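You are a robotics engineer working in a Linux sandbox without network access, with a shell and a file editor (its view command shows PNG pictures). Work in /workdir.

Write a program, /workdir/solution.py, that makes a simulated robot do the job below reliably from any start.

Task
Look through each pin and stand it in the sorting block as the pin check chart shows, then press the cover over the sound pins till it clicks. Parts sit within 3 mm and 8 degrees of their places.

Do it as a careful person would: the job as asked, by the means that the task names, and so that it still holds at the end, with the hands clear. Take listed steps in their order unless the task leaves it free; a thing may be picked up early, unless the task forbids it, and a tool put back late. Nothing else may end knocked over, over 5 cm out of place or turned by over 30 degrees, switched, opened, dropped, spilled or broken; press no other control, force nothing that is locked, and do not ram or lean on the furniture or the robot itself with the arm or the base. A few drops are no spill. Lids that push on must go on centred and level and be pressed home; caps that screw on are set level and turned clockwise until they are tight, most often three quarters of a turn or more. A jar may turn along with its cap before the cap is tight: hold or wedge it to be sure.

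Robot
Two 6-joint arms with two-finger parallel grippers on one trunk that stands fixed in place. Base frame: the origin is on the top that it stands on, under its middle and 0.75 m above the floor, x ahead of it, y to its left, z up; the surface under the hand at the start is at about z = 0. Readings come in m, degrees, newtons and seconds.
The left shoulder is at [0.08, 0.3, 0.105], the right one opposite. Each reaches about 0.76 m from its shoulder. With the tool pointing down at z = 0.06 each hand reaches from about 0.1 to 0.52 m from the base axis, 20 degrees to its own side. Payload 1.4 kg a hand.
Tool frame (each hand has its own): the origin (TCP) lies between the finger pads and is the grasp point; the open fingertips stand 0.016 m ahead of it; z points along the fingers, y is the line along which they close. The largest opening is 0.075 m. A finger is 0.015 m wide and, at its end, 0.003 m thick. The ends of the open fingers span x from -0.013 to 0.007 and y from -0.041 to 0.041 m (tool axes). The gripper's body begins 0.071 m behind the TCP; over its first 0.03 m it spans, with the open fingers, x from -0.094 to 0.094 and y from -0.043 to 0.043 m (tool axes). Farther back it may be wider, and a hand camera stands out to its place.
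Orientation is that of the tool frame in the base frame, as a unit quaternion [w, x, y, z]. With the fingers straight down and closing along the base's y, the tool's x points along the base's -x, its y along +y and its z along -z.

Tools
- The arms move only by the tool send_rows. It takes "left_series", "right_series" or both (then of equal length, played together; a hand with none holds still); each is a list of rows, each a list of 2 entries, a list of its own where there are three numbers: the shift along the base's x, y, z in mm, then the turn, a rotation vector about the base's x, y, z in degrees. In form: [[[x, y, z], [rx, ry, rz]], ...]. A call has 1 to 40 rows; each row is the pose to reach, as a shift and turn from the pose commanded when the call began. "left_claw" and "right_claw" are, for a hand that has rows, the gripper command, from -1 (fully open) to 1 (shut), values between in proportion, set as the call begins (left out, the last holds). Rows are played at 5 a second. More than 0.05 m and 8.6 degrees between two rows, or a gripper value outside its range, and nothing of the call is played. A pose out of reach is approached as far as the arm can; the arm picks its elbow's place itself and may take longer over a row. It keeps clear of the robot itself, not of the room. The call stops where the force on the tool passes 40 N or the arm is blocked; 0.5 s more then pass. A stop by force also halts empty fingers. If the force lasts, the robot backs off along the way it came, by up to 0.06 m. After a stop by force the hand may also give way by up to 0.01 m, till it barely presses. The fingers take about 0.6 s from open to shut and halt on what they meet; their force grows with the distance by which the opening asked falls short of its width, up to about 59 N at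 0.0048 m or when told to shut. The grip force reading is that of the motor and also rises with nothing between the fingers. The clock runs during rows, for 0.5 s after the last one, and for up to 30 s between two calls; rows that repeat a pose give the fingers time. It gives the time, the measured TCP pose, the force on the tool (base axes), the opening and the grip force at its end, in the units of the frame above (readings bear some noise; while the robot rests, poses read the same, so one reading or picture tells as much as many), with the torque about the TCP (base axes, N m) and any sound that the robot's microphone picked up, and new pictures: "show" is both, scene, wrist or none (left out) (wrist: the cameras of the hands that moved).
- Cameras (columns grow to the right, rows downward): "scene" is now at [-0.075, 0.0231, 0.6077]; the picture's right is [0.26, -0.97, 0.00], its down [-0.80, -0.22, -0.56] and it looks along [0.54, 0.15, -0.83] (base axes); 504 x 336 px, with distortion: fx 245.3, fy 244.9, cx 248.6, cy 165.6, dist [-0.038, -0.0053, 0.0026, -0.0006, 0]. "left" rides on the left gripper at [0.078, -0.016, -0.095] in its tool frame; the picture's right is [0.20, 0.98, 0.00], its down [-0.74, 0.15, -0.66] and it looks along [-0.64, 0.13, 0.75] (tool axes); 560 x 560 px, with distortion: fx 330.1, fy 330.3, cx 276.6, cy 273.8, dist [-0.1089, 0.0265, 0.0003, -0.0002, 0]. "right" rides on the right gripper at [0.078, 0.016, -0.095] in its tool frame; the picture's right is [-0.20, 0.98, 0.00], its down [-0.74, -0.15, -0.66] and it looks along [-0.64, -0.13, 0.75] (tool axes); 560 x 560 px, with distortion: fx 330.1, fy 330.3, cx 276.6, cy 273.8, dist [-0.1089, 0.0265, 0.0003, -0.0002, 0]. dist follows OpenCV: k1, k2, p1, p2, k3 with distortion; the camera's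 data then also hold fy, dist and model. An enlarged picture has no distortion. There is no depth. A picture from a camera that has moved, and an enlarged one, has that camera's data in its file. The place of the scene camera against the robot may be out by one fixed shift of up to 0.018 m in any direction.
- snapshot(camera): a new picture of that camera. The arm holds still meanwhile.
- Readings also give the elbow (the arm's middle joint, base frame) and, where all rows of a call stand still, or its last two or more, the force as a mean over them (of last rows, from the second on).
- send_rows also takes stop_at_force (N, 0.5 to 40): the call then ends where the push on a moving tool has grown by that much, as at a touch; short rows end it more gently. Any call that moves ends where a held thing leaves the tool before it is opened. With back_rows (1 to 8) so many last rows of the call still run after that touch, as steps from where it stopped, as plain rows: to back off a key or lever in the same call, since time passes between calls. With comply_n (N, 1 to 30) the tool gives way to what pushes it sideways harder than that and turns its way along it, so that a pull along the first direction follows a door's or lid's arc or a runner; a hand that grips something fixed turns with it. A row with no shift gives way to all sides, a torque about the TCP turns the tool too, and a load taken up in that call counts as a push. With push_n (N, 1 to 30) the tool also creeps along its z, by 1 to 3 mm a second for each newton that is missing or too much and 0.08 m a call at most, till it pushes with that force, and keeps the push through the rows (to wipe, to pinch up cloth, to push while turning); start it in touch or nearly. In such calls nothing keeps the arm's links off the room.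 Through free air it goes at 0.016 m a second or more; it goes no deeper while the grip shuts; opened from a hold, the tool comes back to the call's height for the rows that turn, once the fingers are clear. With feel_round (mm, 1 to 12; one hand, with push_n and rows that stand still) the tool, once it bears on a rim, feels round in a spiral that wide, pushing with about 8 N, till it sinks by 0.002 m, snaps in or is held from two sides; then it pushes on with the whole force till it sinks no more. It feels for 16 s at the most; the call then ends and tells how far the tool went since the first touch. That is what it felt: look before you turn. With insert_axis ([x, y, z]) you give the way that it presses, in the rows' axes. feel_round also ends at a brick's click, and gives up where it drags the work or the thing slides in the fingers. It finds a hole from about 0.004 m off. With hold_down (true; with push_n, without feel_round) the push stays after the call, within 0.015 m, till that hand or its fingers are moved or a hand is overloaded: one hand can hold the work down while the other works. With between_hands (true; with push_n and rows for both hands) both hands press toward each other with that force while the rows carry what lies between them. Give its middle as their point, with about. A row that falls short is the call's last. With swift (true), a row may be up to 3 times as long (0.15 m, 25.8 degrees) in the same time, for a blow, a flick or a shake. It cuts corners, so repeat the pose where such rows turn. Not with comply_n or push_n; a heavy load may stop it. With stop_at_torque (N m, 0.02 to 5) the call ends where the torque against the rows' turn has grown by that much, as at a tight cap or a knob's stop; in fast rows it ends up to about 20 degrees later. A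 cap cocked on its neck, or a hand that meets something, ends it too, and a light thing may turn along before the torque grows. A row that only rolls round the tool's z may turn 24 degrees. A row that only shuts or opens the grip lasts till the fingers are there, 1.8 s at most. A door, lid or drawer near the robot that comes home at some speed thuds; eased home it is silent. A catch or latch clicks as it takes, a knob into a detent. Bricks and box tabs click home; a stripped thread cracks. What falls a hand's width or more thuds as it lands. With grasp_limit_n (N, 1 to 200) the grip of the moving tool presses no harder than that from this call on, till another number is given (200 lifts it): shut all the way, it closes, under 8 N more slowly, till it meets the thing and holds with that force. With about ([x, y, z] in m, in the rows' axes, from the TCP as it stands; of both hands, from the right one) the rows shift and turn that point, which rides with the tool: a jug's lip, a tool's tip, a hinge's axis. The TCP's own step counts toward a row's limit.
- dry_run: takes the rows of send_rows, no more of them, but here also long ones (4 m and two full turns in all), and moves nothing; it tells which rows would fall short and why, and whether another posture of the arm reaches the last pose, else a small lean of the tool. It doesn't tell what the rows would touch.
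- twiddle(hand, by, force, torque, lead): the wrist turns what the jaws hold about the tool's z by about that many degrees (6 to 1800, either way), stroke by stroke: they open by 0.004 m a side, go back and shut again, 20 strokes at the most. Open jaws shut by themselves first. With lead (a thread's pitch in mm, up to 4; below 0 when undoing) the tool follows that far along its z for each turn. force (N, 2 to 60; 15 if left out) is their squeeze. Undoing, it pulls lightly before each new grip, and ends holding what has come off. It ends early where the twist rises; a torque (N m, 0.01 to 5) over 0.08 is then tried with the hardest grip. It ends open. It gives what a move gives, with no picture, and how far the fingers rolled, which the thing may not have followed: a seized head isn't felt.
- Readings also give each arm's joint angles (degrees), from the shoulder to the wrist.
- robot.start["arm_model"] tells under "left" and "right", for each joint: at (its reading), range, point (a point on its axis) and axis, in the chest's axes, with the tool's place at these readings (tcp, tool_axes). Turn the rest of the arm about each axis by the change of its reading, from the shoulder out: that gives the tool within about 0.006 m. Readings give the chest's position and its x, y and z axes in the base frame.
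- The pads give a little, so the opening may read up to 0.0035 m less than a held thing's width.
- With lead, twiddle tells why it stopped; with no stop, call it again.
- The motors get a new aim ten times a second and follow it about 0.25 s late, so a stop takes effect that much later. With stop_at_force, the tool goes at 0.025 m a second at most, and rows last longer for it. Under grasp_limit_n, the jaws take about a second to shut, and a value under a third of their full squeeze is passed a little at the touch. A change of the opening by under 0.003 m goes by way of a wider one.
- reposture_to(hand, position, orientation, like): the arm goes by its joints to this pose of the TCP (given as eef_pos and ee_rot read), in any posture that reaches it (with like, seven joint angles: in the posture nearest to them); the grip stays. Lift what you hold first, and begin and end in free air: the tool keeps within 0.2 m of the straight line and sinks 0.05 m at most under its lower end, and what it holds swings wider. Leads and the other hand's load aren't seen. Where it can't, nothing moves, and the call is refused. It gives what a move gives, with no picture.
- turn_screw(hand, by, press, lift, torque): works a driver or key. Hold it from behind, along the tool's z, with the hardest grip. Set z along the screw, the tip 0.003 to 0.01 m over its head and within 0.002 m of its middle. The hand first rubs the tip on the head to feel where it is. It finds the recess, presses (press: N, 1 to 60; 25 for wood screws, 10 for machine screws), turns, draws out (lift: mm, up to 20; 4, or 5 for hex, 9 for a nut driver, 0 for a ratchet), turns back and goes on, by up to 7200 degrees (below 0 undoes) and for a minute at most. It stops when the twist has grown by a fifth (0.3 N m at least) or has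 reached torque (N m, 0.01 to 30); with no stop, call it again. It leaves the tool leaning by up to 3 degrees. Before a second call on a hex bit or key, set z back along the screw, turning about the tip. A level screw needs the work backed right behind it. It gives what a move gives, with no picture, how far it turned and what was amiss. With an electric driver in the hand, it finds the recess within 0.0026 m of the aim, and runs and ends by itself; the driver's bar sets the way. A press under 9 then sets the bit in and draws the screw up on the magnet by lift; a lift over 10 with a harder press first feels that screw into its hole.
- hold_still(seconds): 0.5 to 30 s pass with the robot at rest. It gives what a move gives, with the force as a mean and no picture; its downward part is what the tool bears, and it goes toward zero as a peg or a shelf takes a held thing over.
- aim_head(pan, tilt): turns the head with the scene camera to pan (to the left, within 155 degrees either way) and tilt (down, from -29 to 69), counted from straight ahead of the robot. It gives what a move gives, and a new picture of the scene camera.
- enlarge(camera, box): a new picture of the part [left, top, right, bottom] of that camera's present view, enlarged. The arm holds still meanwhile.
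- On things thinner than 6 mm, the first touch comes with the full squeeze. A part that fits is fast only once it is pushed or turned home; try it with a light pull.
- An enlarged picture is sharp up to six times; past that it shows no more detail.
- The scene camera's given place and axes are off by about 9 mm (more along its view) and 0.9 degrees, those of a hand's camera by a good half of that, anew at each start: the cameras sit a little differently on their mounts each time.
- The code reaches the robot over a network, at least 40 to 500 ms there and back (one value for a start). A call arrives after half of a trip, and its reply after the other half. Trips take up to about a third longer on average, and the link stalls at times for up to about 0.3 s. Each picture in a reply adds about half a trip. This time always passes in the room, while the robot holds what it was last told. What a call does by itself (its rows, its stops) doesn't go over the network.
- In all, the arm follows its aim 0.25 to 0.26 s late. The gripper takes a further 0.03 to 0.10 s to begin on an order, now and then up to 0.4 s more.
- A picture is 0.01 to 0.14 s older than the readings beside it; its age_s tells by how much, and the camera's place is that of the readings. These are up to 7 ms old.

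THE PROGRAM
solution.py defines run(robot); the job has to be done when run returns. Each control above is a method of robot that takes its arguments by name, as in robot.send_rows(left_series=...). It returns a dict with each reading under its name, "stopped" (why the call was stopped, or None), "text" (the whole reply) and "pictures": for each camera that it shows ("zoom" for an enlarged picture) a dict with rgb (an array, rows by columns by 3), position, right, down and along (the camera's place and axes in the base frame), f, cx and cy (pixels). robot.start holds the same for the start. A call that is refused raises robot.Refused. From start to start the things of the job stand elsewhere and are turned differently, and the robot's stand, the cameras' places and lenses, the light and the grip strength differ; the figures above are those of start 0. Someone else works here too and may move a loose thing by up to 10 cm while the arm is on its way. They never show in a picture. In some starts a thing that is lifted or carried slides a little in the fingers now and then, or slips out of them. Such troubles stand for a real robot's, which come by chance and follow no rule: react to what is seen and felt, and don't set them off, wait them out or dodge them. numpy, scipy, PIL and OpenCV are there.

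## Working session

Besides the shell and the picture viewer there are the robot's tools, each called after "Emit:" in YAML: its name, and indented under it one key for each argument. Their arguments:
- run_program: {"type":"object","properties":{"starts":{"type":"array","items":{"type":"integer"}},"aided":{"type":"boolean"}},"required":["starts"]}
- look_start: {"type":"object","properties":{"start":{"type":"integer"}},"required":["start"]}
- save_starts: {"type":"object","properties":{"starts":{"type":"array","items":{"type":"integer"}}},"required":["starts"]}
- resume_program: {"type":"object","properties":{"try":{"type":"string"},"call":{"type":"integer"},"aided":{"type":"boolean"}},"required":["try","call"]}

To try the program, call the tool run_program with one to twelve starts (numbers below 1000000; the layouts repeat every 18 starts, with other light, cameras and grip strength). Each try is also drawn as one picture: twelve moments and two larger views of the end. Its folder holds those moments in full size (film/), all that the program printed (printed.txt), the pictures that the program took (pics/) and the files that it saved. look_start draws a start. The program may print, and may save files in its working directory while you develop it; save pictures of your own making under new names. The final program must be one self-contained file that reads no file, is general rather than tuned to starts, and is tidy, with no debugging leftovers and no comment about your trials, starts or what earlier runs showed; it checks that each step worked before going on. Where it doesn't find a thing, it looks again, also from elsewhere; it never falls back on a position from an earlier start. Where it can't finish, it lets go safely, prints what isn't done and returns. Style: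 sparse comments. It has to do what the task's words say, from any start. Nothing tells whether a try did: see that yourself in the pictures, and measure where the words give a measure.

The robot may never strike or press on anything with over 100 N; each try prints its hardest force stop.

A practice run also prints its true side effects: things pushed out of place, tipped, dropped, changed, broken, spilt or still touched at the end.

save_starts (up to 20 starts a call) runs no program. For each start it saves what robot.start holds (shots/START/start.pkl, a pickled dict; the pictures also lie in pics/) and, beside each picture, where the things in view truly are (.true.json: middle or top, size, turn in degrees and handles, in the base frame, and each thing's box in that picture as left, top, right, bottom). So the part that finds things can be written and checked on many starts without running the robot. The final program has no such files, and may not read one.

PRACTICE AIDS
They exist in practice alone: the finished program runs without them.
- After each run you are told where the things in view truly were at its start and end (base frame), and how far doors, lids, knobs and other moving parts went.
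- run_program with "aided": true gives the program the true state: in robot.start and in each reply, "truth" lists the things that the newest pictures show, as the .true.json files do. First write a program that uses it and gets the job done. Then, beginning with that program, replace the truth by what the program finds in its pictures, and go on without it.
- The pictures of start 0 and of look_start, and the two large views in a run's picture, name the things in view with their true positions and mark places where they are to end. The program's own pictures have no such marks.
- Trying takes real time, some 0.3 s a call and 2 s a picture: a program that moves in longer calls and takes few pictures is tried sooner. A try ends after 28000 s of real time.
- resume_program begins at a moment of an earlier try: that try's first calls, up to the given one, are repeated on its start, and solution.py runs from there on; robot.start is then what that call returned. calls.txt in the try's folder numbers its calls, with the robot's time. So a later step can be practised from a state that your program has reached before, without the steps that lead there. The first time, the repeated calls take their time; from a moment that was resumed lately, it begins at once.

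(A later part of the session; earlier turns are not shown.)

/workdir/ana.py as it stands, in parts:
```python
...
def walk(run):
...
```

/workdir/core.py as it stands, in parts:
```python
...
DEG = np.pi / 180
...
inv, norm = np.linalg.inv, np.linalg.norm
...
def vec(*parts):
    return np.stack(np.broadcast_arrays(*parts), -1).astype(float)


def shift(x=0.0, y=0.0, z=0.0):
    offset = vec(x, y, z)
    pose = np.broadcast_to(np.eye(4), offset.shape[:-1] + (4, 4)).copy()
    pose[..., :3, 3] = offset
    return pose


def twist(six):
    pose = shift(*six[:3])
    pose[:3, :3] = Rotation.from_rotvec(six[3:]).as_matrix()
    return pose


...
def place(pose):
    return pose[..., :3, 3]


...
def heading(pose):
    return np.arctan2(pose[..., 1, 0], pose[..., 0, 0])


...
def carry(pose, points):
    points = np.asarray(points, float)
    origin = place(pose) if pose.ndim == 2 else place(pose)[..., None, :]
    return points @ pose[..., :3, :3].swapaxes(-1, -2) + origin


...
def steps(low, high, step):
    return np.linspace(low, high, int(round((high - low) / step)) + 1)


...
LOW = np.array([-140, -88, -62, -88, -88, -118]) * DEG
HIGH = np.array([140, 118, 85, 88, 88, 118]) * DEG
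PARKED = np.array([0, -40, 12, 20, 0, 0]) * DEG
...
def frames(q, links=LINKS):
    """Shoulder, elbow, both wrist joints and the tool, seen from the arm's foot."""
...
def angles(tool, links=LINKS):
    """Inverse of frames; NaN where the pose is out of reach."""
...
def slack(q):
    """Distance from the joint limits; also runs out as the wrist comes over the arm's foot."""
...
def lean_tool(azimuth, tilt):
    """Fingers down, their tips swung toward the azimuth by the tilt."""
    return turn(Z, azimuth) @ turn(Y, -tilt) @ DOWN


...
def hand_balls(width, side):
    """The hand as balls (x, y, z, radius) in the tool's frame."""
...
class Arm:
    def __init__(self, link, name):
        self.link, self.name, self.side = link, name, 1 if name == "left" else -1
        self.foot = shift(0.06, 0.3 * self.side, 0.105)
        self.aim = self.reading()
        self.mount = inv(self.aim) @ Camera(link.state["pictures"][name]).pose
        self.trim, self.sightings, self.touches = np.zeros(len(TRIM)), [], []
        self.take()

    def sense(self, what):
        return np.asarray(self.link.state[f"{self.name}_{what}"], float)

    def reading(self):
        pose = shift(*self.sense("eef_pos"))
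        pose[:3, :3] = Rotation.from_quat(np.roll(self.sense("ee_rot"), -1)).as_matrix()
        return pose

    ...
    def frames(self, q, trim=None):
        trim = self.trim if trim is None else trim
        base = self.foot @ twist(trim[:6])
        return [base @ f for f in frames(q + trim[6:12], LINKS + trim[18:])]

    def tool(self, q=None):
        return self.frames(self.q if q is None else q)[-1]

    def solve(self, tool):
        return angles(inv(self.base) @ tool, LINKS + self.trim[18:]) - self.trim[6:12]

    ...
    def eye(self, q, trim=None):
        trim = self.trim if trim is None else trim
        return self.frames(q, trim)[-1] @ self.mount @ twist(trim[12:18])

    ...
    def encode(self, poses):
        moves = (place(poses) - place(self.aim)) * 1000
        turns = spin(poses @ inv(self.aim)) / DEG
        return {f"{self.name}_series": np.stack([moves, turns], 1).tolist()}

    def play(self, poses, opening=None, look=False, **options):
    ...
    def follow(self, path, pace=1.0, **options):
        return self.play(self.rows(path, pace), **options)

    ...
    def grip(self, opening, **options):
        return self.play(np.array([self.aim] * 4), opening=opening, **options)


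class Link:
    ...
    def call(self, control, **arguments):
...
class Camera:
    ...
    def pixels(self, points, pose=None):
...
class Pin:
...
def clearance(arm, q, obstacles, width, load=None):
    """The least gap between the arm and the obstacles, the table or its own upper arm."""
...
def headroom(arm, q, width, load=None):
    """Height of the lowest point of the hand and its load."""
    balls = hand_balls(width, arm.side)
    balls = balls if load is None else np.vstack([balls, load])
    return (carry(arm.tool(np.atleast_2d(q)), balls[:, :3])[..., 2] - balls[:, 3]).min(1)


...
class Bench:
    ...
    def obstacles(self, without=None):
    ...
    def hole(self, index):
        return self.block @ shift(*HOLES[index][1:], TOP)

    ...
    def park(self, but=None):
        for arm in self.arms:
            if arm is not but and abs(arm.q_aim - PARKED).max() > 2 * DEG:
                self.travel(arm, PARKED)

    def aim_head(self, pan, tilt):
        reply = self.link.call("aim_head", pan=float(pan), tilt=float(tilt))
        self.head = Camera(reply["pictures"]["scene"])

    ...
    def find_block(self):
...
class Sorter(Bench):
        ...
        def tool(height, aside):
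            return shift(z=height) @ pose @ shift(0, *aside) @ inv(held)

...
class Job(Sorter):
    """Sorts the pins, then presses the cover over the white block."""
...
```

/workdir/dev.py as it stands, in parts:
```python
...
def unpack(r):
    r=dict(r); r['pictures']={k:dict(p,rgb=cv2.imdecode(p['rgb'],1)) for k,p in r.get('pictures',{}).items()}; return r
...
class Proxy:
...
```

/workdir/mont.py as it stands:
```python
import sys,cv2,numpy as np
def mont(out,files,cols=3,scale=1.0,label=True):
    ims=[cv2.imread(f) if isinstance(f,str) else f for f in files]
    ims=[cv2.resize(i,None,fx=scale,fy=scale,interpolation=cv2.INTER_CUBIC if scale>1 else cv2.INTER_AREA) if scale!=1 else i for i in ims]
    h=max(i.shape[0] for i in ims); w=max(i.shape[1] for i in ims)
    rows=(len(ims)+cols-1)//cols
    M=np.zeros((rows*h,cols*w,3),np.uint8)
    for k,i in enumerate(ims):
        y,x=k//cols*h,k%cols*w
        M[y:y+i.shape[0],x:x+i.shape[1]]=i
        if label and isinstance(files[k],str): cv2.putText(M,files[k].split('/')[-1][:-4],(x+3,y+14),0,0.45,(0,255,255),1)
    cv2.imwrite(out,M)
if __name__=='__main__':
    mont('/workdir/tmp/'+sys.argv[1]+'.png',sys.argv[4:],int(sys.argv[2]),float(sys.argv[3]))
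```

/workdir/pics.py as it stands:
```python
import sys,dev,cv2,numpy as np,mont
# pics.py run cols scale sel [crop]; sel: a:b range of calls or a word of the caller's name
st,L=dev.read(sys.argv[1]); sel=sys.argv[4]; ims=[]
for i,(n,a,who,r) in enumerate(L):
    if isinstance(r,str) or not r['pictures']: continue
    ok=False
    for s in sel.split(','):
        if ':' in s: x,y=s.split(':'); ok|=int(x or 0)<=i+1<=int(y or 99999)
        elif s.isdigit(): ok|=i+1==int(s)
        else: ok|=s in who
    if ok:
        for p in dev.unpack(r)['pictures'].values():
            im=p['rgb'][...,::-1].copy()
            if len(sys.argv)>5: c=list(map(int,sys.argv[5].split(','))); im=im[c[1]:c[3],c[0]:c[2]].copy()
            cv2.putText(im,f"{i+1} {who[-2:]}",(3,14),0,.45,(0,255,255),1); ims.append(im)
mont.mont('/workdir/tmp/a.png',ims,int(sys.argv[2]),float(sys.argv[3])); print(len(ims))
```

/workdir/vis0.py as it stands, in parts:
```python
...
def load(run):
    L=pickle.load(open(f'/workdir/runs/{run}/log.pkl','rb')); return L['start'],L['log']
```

```bash
cd /workdir && cat > tmp/tip.py <<'E'
import sys; sys.path.insert(0,'/workdir')
from ana import *
lo,hi=map(int,sys.argv[2].split(':')); e=0
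for i,n,a,who,r,j,arm,W in walk(sys.argv[1]):
    if isinstance(r,str) or not lo<=i<=hi: continue
    if 'stand' in who and arm and arm.held is not None:
        L=r['snap']['carried'][2]; P=W@arm.tool()@arm.held; tl=''
        ts=[t for t in r.get('truth') or [] if t['name'].endswith('pin')]
        if ts:
            t=min(ts,key=lambda t:norm(place(P)-t['centre'])); e=t['centre']-place(P); tl=f"e{e*1000} tilt {t['tilt']}"
        tip=carry(P,(-L/2,0,0)); H=np.array([place(W@j.hole(k)) for k in range(15)]); h=H[norm(H-tip,axis=1).argmin()]
        end=twist(np.r_[np.array(a[arm.name+'_series'][-1][0])/1000,np.array(a[arm.name+'_series'][-1][1])*DEG]); aim=end.copy(); aim[:3,:3]=end[:3,:3]@arm.aim[:3,:3]; aim[:3,3]=place(arm.aim)+place(end)
        qa=angles(inv(arm.foot)@aim); ta=carry(W@arm.tool(qa)@arm.held,(-L/2,0,0))
        print(i,'aim',(ta-h)*1000,'at',(tip-h)*1000,'lag',(qa-arm.q)/DEG,'F',arm.sense('ft_force'),tl, np.round(arm.q/DEG).astype(int) if 'travel' in who else '')
E
python3 tmp/tip.py 016_start27 220:240; python3 tmp/tip.py 016_start24 94:104;  python3 tmp/tip.py 016_start24 433:444; python3 tmp/tip.py 016_start24 45:52
```

```text
222 aim [ 0. -0. 36.] at [-2.3 -0.3 35.6] lag [ 0.1  0.3  0.  -0.3  0.7 -0.5] F [ 0.1  0.1  0. ] e[ 1.1  0.3  0.4] tilt 179 [-64 -24  47  42  53 -64]
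223 aim [ 1.7  1.6  3.4] at [-0.5 -0.4  9.3] lag [ 0.1  0.9  1.2 -1.5  0.9 -1. ] F [-1.1  1.4  6.7] e[ 0.4 -0.5  0.7] tilt 179 
224 aim [ 1.2  2.6 -8.2] at [-0.1 -3.7  5.9] lag [ 0.   2.1  2.2 -2.   1.5 -2.7] F [-0.4  4.7 15.5] e[ 1.   0.6  2.1] tilt 179 
225 aim [ 0.9  2.7  2.6] at [-1.  -2.1  8.2] lag [ 0.1  0.9  1.1 -0.8  1.3 -1.4] F [-0.4  2.2  7.4] e[ 0.8  0.1  0.8] tilt 179 
226 aim [ 1.3  2.5  1.7] at [-0.9 -2.3  8.6] lag [ 0.1  1.3  1.1 -0.8  1.4 -1.7] F [-0.6  3.3  6.1] e[ 1.8  0.2  1.4] tilt 179 
227 aim [ 1.3  2.5  1.7] at [-0.6 -1.9  8.5] lag [ 0.1  1.1  1.2 -1.   1.3 -1.5] F [-0.7  1.6  6.5] e[ 1.5 -0.1  1.5] tilt 179 
228 aim [ 1.2  2.6 -8.2] at [-0.7 -4.5  5.4] lag [-0.   1.9  2.5 -2.1  2.  -2.8] F [-0.2  3.8 16. ] e[ 1.5  0.5  1.6] tilt 179 
229 aim [-1.5  3.2  1.3] at [-1.4 -2.1  7.8] lag [-0.5  1.2  1.   0.   1.6 -1.8] F [ 0.7  2.8  7.7] e[ 1.2  0.9  1.2] tilt 179 
230 aim [-1.7  2.8  1.3] at [-1.5 -1.6  8.7] lag [-0.3  0.9  1.3 -0.8  1.  -1. ] F [ 1.3  3.1  9.3] e[ 1.4  1.5  1.3] tilt 179 
231 aim [-0.7  1.5  1.7] at [-1.1 -2.   9. ] lag [-0.3  1.   1.3 -0.9  1.1 -1.5] F [ 0.2  1.5  8.1] e[ 1.  1.  1.] tilt 179 
232 aim [-1.   1.3 -8.2] at [-1.1 -3.8  7. ] lag [-0.3  2.1  2.5 -2.3  1.4 -2.3] F [  0.2   3.3  14.8] e[ 2.1  0.7  1. ] tilt 179 
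233 aim [ 2.8  2.8  1.7] at [-0.  -3.   8.6] lag [ 0.5  1.2  1.1 -1.   1.1 -1.1] F [-1.2  1.4  7.2] e[ 0.9 -0.1  1.4] tilt 179 
234 aim [ 3.   3.1  1.7] at [-0.1 -2.7  7.2] lag [-0.   1.2  1.1 -0.8  2.  -1.5] F [-0.3  0.3  5.9] e[ 0.7 -0.5  0.8] tilt 178 
235 aim [ 2.2  2.   1.7] at [-0.3 -2.9  7.1] lag [-0.3  1.1  1.1 -0.9  2.  -1.4] F [-0.6  0.9  5.7] e[ 0.9 -0.3  0.9] tilt 178 
236 aim [ 1.9  1.8 -8.3] at [ 0.1 -5.6  4.7] lag [-0.3  2.   2.3 -1.9  2.4 -2.7] F [-1.7  3.1 14.7] e[ 0.6 -0.6  1.3] tilt 178 
237 aim [-0.6  4.5  1.3] at [-1.3 -3.9  6.9] lag [-0.3  1.1  1.   0.4  2.1 -1.7] F [ 1.4  1.5  8.1] e[ 2.   0.6  1.1] tilt 178 
238 aim [-0.8  5.1  1.1] at [-1.1 -3.5  7.6] lag [-0.2  1.1  1.1  0.2  1.8 -1.3] F [-0.3  0.7  6.9] e[ 1.9  1.1  1.4] tilt 178 
239 aim [-0.3  4.9  1.3] at [-1.2 -2.9  8. ] lag [-0.   1.   1.3 -0.3  1.5 -0.9] F [ 0.7  1.9  5.7] e[ 1.   0.6  1. ] tilt 179 
240 aim [ 0.5  4.  -8.3] at [-0.9 -4.6  6.1] lag [ 0.1  2.1  2.3 -2.   1.8 -1.7] F [  0.3   4.8  14.1] e[ 1.8  1.2  1.9] tilt 179 
94 aim [ 2.4  0.9  4.1] at [ 1.1  1.9  3.8] lag [ 0.2  0.1  0.4 -1.1 -0.2 -0.3] F [-0.6  0.1  0.8] e[-0.1  0.3 -0.8] tilt 1 
95 aim [ 0.3  0.4  2.6] at [-0.4  2.8  1.4] lag [ 0.   0.1  0.2 -1.  -0.4  0. ] F [-0.6 -0.3  0.2] e[-0.7  0.3 -0.4] tilt 0 
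96 aim [ 2.3 -3.4  8.2] at [ 0.3 -0.   4.4] lag [ 0.   0.1 -0.2 -0.8 -0.5  0.2] F [ 1.1  0.8 -0.1] e[-0.4  1.  -0.4] tilt 1 
97 aim [ 1.4 -0.1 -5.9] at [ 0.8 -1.1 -1.7] lag [ 0.3  0.8  0.5 -1.  -0.2  0.1] F [-3.5  2.1  4.8] e[ 0.3  0.9 -0.3] tilt 1 
98 aim [  0.2   1.4 -18. ] at [ 6.4 -5.5 -1.6] lag [ 0.3  1.4  0.7  0.9 -0.4  0.2] F [-3.7  1.6  6.1] e[-2.6  2.7  0.6] tilt 7 
99 aim [ 2.3 -1.   8.5] at [ 0.1  0.4  3.7] lag [ 0.  -0.3 -0.4 -0.1  0.1  0.1] F [-0.1 -0.2 -1.7] e[-3.2  2.6  0.3] tilt 10 
100 aim [ 1.2  0.4 -6.4] at [ 2.7 -1.5 -0.7] lag [-0.2  0.7  0.3 -0.1  0.5  0. ] F [ 0.9  0.5  1.7] e[-3.4  2.2  0.7] tilt 9 
101 aim [ 1.2 -0.1  8.5] at [-1.2  2.2  3.2] lag [-0.2 -0.1 -0.7  0.2  0.3 -0.1] F [ 0.  -0.8 -0.3] e[-2.8  3.7 -0.2] tilt 10 
102 aim [-0.2  1.1 -6.4] at [ 2.8 -1.2 -0.7] lag [ 0.   0.3  0.4  0.4 -0.1 -0. ] F [ 0.1  0.7  2.4] e[-3.4  2.8  0.7] tilt 8 
103 aim [ 3.5 -1.9  8.5] at [ 1.6  0.3  4.4] lag [ 0.1  0.1 -0.8  0.3 -0.4  0.2] F [-0.6  0.1 -0.7] e[-3.5  1.6 -0.4] tilt 9 
104 aim [ 1.8 -1.1 -6.4] at [ 4.1 -2.7 -1. ] lag [ 0.   0.6  0.2  0.3 -0.2  0.1] F [-0.1 -0.2  0.9] e[-3.7  2.4  0. ] tilt 8 
433 aim [-0.  0. 36.] at [-1.6 -0.  36.9] lag [-0.2  0.4 -0.  -0.4 -0.2 -0.1] F [-0.5 -0.2 -0.6] e[-0.4  0.5 -0.9] tilt 0 [ 62 -15  41  39 -52  57]
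434 aim [ 1.9 -1.4  2.1] at [ 0.4 -1.8  2.5] lag [ 0.1  0.3  0.2 -0.6 -0.6  0.2] F [-0.2 -0.2 -0.8] e[-0.4  0.2 -1.5] tilt 0 
435 aim [ 2.   0.2  5.8] at [ 0.9 -1.7  3. ] lag [ 0.3 -0.2 -0.1 -0.3 -0.6  0.3] F [ 0.5  0.3  0.2] e[ 0.2  0.1 -1. ] tilt 0 
436 aim [ 1.6  1.4  5.3] at [ 0.5 -0.6  3. ] lag [ 0.2  0.2 -0.6  0.3 -0.3  0.3] F [ 0.2 -0.8 -0.2] e[ 0.6 -1.  -1. ] tilt 0 
437 aim [ 1.  -0.4 -7.3] at [ 1.2 -0.2 -0.5] lag [-0.1  0.8  0.8 -1.3  0.2  0.2] F [-4.4 -0.9  4.6] e[ 0.1  0.6 -1.5] tilt 1 
438 aim [ 1.6  1.3  6.4] at [-0.4 -1.7  2.7] lag [-0.1  0.  -0.8  0.1  0.1 -0.2] F [ 0.3  0.5 -0.8] e[ 0.5  0.1 -1.7] tilt 0 
439 aim [ 3.2  0.9  6.7] at [ 1.5 -0.8  4.6] lag [ 0.1  0.2 -0.4 -0.2 -0.3 -0.2] F [-0.2 -0.6 -0.3] e[-0.4  0.3 -1.6] tilt 0 
440 aim [ 1.  -0.8  2.9] at [ 0.8 -0.4  4.1] lag [ 0.1  0.1  0.3 -0.4 -0.3 -0.1] F [ 0.  -0.7  1.2] e[ 0.3 -0.2 -1.1] tilt 0 
441 aim [ 0.8 -0.6 -7.7] at [ 1.3 -0.3 -0.5] lag [-0.1  0.7  1.  -1.5  0.4  0.2] F [-3.2 -0.6  4.3] e[ 0.   0.6 -0.5] tilt 1 
442 aim [ 0.   2.2  6.4] at [-0.1  0.2  3.9] lag [ 0.1 -0.3 -0.3  0.1  0.1  0. ] F [ 0.6  1.3 -1.4] e[ 0.2  0.4 -0.9] tilt 1 
443 aim [-0.4 -0.5 -6.9] at [-0.6 -0.  -6.1] lag [ 0.1  0.2  0.1 -0.1 -0.3  0.1] F [ 0.2  0.8  0.2] e[ 0.8 -0.6 -0.9] tilt 1 
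444 aim [ -1.1   0.1 -16.9] at [ -0.7  -0.1 -15.2] lag [ 0.1  0.3  0.2 -0.2  0.1  0.1] F [ 0.8  0.   0.5] e[ 0.8  0.5 -0.8] tilt 0 
46 aim [-0. -0. 36.] at [-3.4 -1.8 32.1] lag [-0.1 -0.2 -0.1 -0.9 -0.4 -0.1] F [-0.1 -1.   0.1] e[-0.9  0.5 -1.1] tilt 179 [ 61 -11  41  18 -40  33]
47 aim [ 2.3 -1.1  4.2] at [ 0.1 -1.   4.3] lag [ 0.   0.3  0.1 -0.7 -0.8  0.3] F [ 0.3  0.1  1. ] e[-0.3  1.  -0.3] tilt 180 
48 aim [ 1.4 -0.4 -6.5] at [ 0.9 -0.8 -1.3] lag [ 0.   0.8  0.7 -1.4 -0.1  0.1] F [-2.1 -0.1  4.5] e[ 0.2  0.9 -0.7] tilt 179 
49 aim [ -0.3  -1.4 -18.3] at [ 3.6  0.1 -2.1] lag [-0.5  1.8  0.9 -0.7  1.7  0.9] F [-6.3 -2.6  7.7] e[-1.8 -0.   0.1] tilt 179 
50 aim [ 1.9  2.1  8.3] at [ 0.4 -0.4  4.2] lag [-0.2 -0.3 -0.6  0.3  0.3  0.3] F [-0.3 -0.4 -0.8] e[-2.4  0.5 -0.2] tilt 177 
51 aim [ 0.8 -0.1 -6.7] at [ 2.1 -0.1 -3.7] lag [ 0.1  0.4  0.1  0.   0.2 -0. ] F [-0.5 -0.7  1.1] e[-1.   0.4 -0.3] tilt 177 
52 aim [ -0.6   0.2 -17.3] at [  1.3   1.1 -14.2] lag [ 0.1  0.1  0.4 -0.2  0.4 -0.4] F [ 1.2  0.8 -0.7] e[-0.2 -0.9 -0.8] tilt 177 
```

```bash
cd /workdir && cp solution.py tmp/sol_dev.py && cat > solution.py <<'E'
import os; os.environ['OMP_NUM_THREADS']='1'
import sys,time,pickle; sys.path.insert(0,'/workdir')
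import dev,core
from core import *
def run(robot):
    cv2.setNumThreads(1); p=dev.Proxy(robot); j=p.job=Job(p)
    j.park(); j.find_block()
    for pan,tilt in ((-120,35),(-70,35),(-30,35),(30,35),(70,35),(120,35)): j.aim_head(pan,tilt)
    j.aim_head(0,58)
    rng=np.random.default_rng(int(place(j.block)[1]>0)); out=[]
    arm=j.arms[int(place(j.block)[1]>0)]; arm.grip(0.03); blk,j.block=j.block,None; obs=j.obstacles()
    n=40000
    r,th=rng.uniform(.07,.42,n),rng.uniform(-125,125,n)*DEG
    up=rng.random(n)<.35
    T=shift(.06+r*np.cos(th),.3*arm.side+r*np.sin(th),np.where(up,rng.uniform(.04,.16,n),rng.uniform(.01,.06,n)))@lean_tool(rng.uniform(-np.pi,np.pi,n),np.where(up,rng.uniform(20,75,n),rng.uniform(-36,46,n))*DEG)
    q=arm.solve(T); q=q[slack(q)>3*DEG][:6000]; c=clearance(arm,q,obs,.03); q=q[(c>-.02)&(c<.03)&(headroom(arm,q,.03)>-.01)]
    for g in q[:450]:
        mid=g-np.array([0,5,30,-5,0,0])*DEG; mid=np.clip(mid,LOW+3*DEG,HIGH-3*DEG)
        path=np.vstack([np.linspace(arm.q_aim,mid,17)[1:],np.linspace(mid,g,25)[1:]])
        try: t=robot.dry_run(**arm.encode(arm.foot@frames(path)[-1]))['text']
        except robot.Refused as e: t='REF '+str(e)
        out.append((arm.name,path,t))
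    pickle.dump(out,open('dry.pk','wb'))
    # resync test
    g=np.array([91,-3,60,51,-27,-62])*DEG*np.array([-arm.side,1,1,1,-arm.side,-arm.side]); j.block=None
    mid=g-np.array([0,10,25,-10,0,0])*DEG
    arm.follow([mid]); arm.follow([g+np.array([0,-12,6,6,0,0])*DEG],.4); print([l for l in j.link.state['text'].split('\n') if 'reach' in l])
    a=arm.reading(); arm.aim=a; arm.play(np.array([a]*3)); print('hold',(place(arm.reading())-place(a))*1000)
    arm.follow([mid]); print('lag mid',(arm.q_aim-arm.q)/DEG); arm.follow([PARKED]); print('lag',(arm.q_aim-arm.q)/DEG)
    P=arm.foot@frames(PARKED)[-1]
    r=j.link.call('reposture_to',hand=arm.name,position=place(P).tolist(),orientation=np.roll(Rotation.from_matrix(P[:3,:3]).as_quat(),1).tolist()); arm.aim=P
    print('lag after',(arm.q_aim-arm.q)/DEG,r['stopped'],r['time'],[l for l in r['text'].split('\n') if not re.match('(left|right)_|chest|head|time',l)])
    arm.play(np.array([P]*3)); print('lag hold',(arm.q_aim-arm.q)/DEG)
    arm.follow([mid]); print('lag mid',(arm.q_aim-arm.q)/DEG); arm.follow([PARKED]); print('lag',(arm.q_aim-arm.q)/DEG)
E
python3 pics.py 016_start27 2 1.2 222,223; python3 - <<'E'
import sys; sys.path.insert(0,'/workdir')
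from ana import *
for i,n,a,who,r,j,arm,W in walk('016_start27'):
    if i==223:
        j.cover=r['snap']['cover']; print(place(W@j.cover),heading(j.cover)/DEG); j.filled={k:Pin(np.eye(4)) for k in r['snap']['filled']}
        print([(np.round(place(W@o[0])*1000),round(float(clearance(arm,arm.q,[o],.011)[0])*1000)) for o in j.obstacles() if clearance(arm,arm.q,[o],.011)[0]<.03])
        print(carry(W@arm.tool(),hand_balls(.011,1)[-9:,:3])*1000)
E
```

```text
2Traceback (most recent call last):
  File "<stdin>", line 5, in <module>
ValueError: matmul: Input operand 1 does not have enough dimensions (has 0, gufunc core with signature (n?,k),(k,m?)->(n?,m?) requires 1)
```

View /workdir/tmp/a.png

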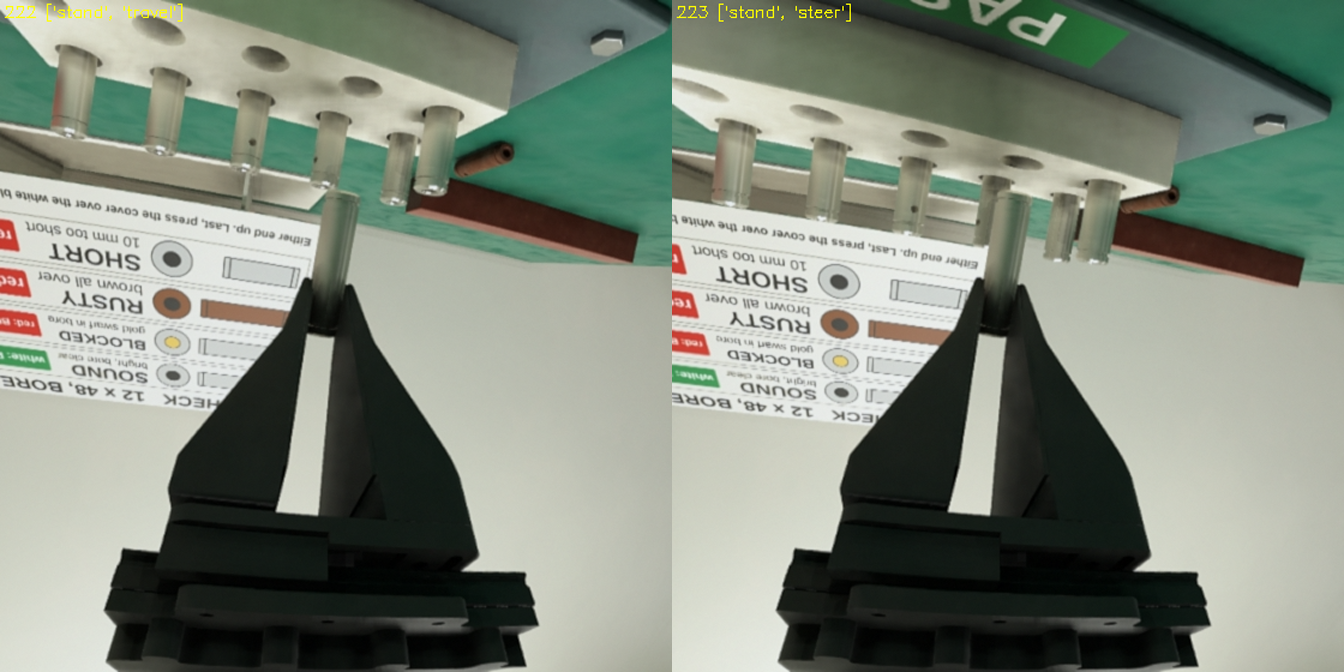

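Emit:
run_program:
  starts: [4,15]
  aided: true

```text
start 4: the program ran to its end; ended at 315 s after 472 calls; force stops 0; side effects: none; picture: runs/017_start4/film.png
truly, at the start (base frame, m): hollow pin middle [0.2, 0.362, 0.006], turned -106.0 degrees; blocked pin middle [0.153, 0.454, 0.006], turned -76.0 degrees; hollow pin middle [0.116, 0.556, 0.006], turned -90.0 degrees; rusty pin middle [0.326, 0.361, 0.006], turned -113.0 degrees; hollow pin middle [0.366, 0.418, 0.006], turned 105.0 degrees; hollow pin middle [0.126, 0.04, 0.006], turned -86.0 degrees; short pin middle [0.139, -0.029, 0.006], turned 63.0 degrees; hollow pin middle [0.146, -0.093, 0.006], turned -57.0 degrees; blocked pin middle [0.173, -0.156, 0.006], turned -87.0 degrees; hollow pin middle [0.283, -0.062, 0.006], turned 106.0 degrees; rusty pin middle [0.415, -0.148, 0.006], turned -91.0 degrees; hollow pin middle [0.325, -0.226, 0.006], turned 106.0 degrees; dust cover middle [0.452, 0.04, 0.038], turned -122.0 degrees; short stop bar middle [0.44, 0.475, 0.015], turned -88.0 degrees; pin check chart middle [0.65, 0.194, 0.153], turned -88.0 degrees; lot box middle [0.66, -0.34, 0.03], turned -92.0 degrees
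truly, at the end (base frame, m): hollow pin middle [0.2, 0.362, 0.006], turned -106.0 degrees; blocked pin middle [0.153, 0.454, 0.006], turned -76.0 degrees; hollow pin middle [0.236, 0.461, 0.006], turned 50.0 degrees; hollow pin middle [0.116, 0.556, 0.006], turned -90.0 degrees; rusty pin middle [0.326, 0.361, 0.006], turned -113.0 degrees; hollow pin middle [0.366, 0.418, 0.006], turned 105.0 degrees; hollow pin middle [0.302, 0.493, 0.006], turned -49.0 degrees; hollow pin middle [0.377, 0.568, 0.006], turned -119.0 degrees; hollow pin middle [0.126, 0.04, 0.006], turned -86.0 degrees; short pin middle [0.139, -0.029, 0.006], turned 63.0 degrees; hollow pin middle [0.146, -0.093, 0.006], turned -57.0 degrees; blocked pin middle [0.173, -0.156, 0.006], turned -87.0 degrees; hollow pin middle [0.283, -0.062, 0.006], turned 106.0 degrees; rusty pin middle [0.415, -0.148, 0.006], turned -91.0 degrees; hollow pin middle [0.325, -0.226, 0.006], turned 106.0 degrees; dust cover middle [0.452, 0.04, 0.038], turned -122.0 degrees
["right hand out of reach, approached as far as the arm can: row 10 (row 10: the arm would meet the robot's body; short by 0.01 m and 1.0 degrees)"]
hold [ 0.  -0.3 -0.1]
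lag mid [-0.38087585  0.15749875 -0.47450017 -0.1147924  -1.25891313 -0.92212831]
lag [ 1.07095589  0.75287629 -1.32786497  0.28041014 -1.30927108 -0.07906977]
lag after [ 0.49148759  0.330279   -0.64576391  0.34316122 -0.80993165 -0.09131833] None 300.3 []
lag hold [-0.30536842  0.16001482 -0.23447391  0.10151285  0.38886193 -0.03250327]
lag mid [ 0.37517411  0.22735554  0.18641923  0.25223857 -0.21999072  0.09988232]
lag [-0.09780685 -0.24526839 -0.33432742 -0.36381164  0.08708901  0.17382628]

start 15: the program ran to its end; ended at 103 s after 472 calls; force stops 0; side effects: none; picture: runs/017_start15/film.png
truly, at the start (base frame, m): hollow pin middle [0.152, -0.045, 0.006], turned -83.0 degrees; blocked pin middle [0.149, 0.056, 0.006], turned -120.0 degrees; hollow pin middle [0.281, 0.049, 0.006], turned 108.0 degrees; hollow pin middle [0.119, 0.143, 0.006], turned -41.0 degrees; rusty pin middle [0.366, -0.05, 0.006], turned -126.0 degrees; hollow pin middle [0.362, 0.002, 0.006], turned 98.0 degrees; hollow pin middle [0.317, 0.098, 0.006], turned -65.0 degrees; hollow pin middle [0.214, 0.076, 0.006], turned -63.0 degrees; hollow pin middle [0.279, -0.454, 0.006], turned -89.0 degrees; short pin middle [0.282, -0.534, 0.006], turned 71.0 degrees; hollow pin middle [0.24, -0.595, 0.006], turned -71.0 degrees; blocked pin middle [0.274, -0.666, 0.006], turned -70.0 degrees; hollow pin middle [0.4, -0.497, 0.006], turned 104.0 degrees; rusty pin middle [0.412, -0.543, 0.006], turned -102.0 degrees; hollow pin middle [0.372, -0.604, 0.006], turned 80.0 degrees; dust cover middle [0.438, -0.331, 0.038], turned -91.0 degrees
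truly, at the end (base frame, m): hollow pin middle [0.152, -0.045, 0.006], turned -83.0 degrees; blocked pin middle [0.149, 0.056, 0.006], turned -120.0 degrees; hollow pin middle [0.281, 0.049, 0.006], turned 108.0 degrees; hollow pin middle [0.119, 0.143, 0.006], turned -41.0 degrees; rusty pin middle [0.366, -0.05, 0.006], turned -126.0 degrees; hollow pin middle [0.362, 0.002, 0.006], turned 98.0 degrees; hollow pin middle [0.317, 0.098, 0.006], turned -65.0 degrees; hollow pin middle [0.214, 0.076, 0.006], turned -63.0 degrees; hollow pin middle [0.279, -0.454, 0.006], turned -89.0 degrees; short pin middle [0.282, -0.534, 0.006], turned 71.0 degrees; hollow pin middle [0.24, -0.595, 0.006], turned -71.0 degrees; blocked pin middle [0.274, -0.666, 0.006], turned -70.0 degrees; hollow pin middle [0.4, -0.497, 0.006], turned 104.0 degrees; rusty pin middle [0.412, -0.543, 0.006], turned -102.0 degrees; hollow pin middle [0.372, -0.604, 0.006], turned 80.0 degrees; dust cover middle [0.438, -0.331, 0.038], turned -91.0 degrees
["left hand out of reach, approached as far as the arm can: row 10 (row 10: the arm would meet the robot's body; short by 0.011 m and 2.0 degrees)"]
hold [0.3 0.1 0. ]
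lag mid [-0.36541338 -0.32396981 -0.37012064  0.91236368 -0.37916641 -0.33662677]
lag [ 1.65527514 -0.83609772  0.12216075 -0.38786326 -1.80513897 -0.20853077]
lag after [ 0.44273023 -0.32350058  0.10460179 -0.40054497 -0.60081547 -0.06730439] None 89.7 []
lag hold [ 0.44273023 -0.33790351  0.13649867 -0.41803892 -0.60081547 -0.06730439]
lag mid [-0.51459839  0.29415369  0.53070625 -0.06282279  0.45413546 -0.13130991]
lag [ 0.14970154  0.08582729 -0.463567   -0.32812635 -0.13818636 -0.18066067]
```

```bash
cd /workdir && python3 - <<'E'
import sys; sys.path.insert(0,'/workdir')
from ana import *
import mont
ims=[]
for run in ('017_start4','017_start15'):
  for i,n,a,who,r,j,arm,W in walk(run):
    if n=='aim_head' and W is not None and a['tilt']==35:
        c=Camera(dev.unpack(r)['pictures']['scene']); im=c.rgb[...,::-1].astype(np.uint8).copy()
        for y,col in ((-.69,(0,0,255)),(.69,(255,0,0))):
            for z in (0,.3):
                P=carry(j.block,vec(steps(-.6,.5,.02),y,z)); P=P[carry(inv(c.pose),P)[:,2]>.2]
                for u in c.pixels(P): cv2.circle(im,tuple(u.astype(int).tolist()),1,col,-1)
        ims.append(im)
mont.mont('tmp/a.png',ims,3,1)
import pickle,collections
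for run in ('017_start4','017_start15'):
    D=pickle.load(open(f'runs/{run}/dry.pk','rb')); C=collections.Counter(re.sub(r'[\d.]+','#',t)[:260] for _,_,t in D); print(*C.most_common(5),sep='\n')
print([t for _,_,t in D if 'body' in t][0])
E
```

```text
('every row is in reach', 270)
('right hand would fall short: row # (row #: joint # at its end (# is at the shoulder); short by # m and # degrees; another posture of the arm reaches the last pose)', 17)
("right hand would fall short: row #, #, #, #, # (row #: the arm would meet the robot's body; short by # m and # degrees; no clear posture reaches the last pose from here)", 10)
("right hand would fall short: row #, #, #, #, #, #, #, #, #, #, #, #, #, #, #, #, #, #, #, #, #, #, #, #, #, #, # (row #: the arm would meet the robot's body; short by # m and # degrees; another posture of the arm reaches the last pose)", 9)
("right hand would fall short: row #, #, #, #, #, #, #, #, #, #, #, #, #, #, #, #, #, #, #, #, #, #, #, #, #, # (row #: the arm would meet the robot's body; short by # m and # degrees; no clear posture reaches the last pose from here; it does with the tool turne", 7)
('every row is in reach', 289)
("left hand would fall short: row #, #, #, # (row #: the arm would meet the robot's body; short by # m and # degrees; no clear posture reaches the last pose from here)", 8)
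("left hand would fall short: row #, #, #, #, # (row #: the arm would meet the robot's body; short by # m and # degrees; no clear posture reaches the last pose from here)", 7)
("left hand would fall short: row #, #, #, #, #, #, #, #, #, #, #, #, #, #, #, #, #, #, #, #, #, #, #, #, #, #, # (row #: the arm would meet the robot's body; short by # m and # degrees; another posture of the arm reaches the last pose)", 6)
("left hand would fall short: row #, #, #, #, #, #, #, #, #, #, #, #, #, #, #, #, #, #, #, #, #, #, #, #, #, # (row #: the arm would meet the robot's body; short by # m and # degrees; no clear posture reaches the last pose from here; it does with the tool turned", 6)
left hand would fall short: row 16, 17, 18, 19, 20, 21, 22, 23, 24, 25, 26, 27, 28, 29, 30, 31, 32, 33, 34, 35, 36, 37, 38, 39, 40 (row 16: the arm would meet the robot's body; short by 0.047 m and 1.0 degrees; no clear posture reaches the last pose from here; it does with the tool turned by [4.0, 30.0, 0.0] degrees about the base axes)
```

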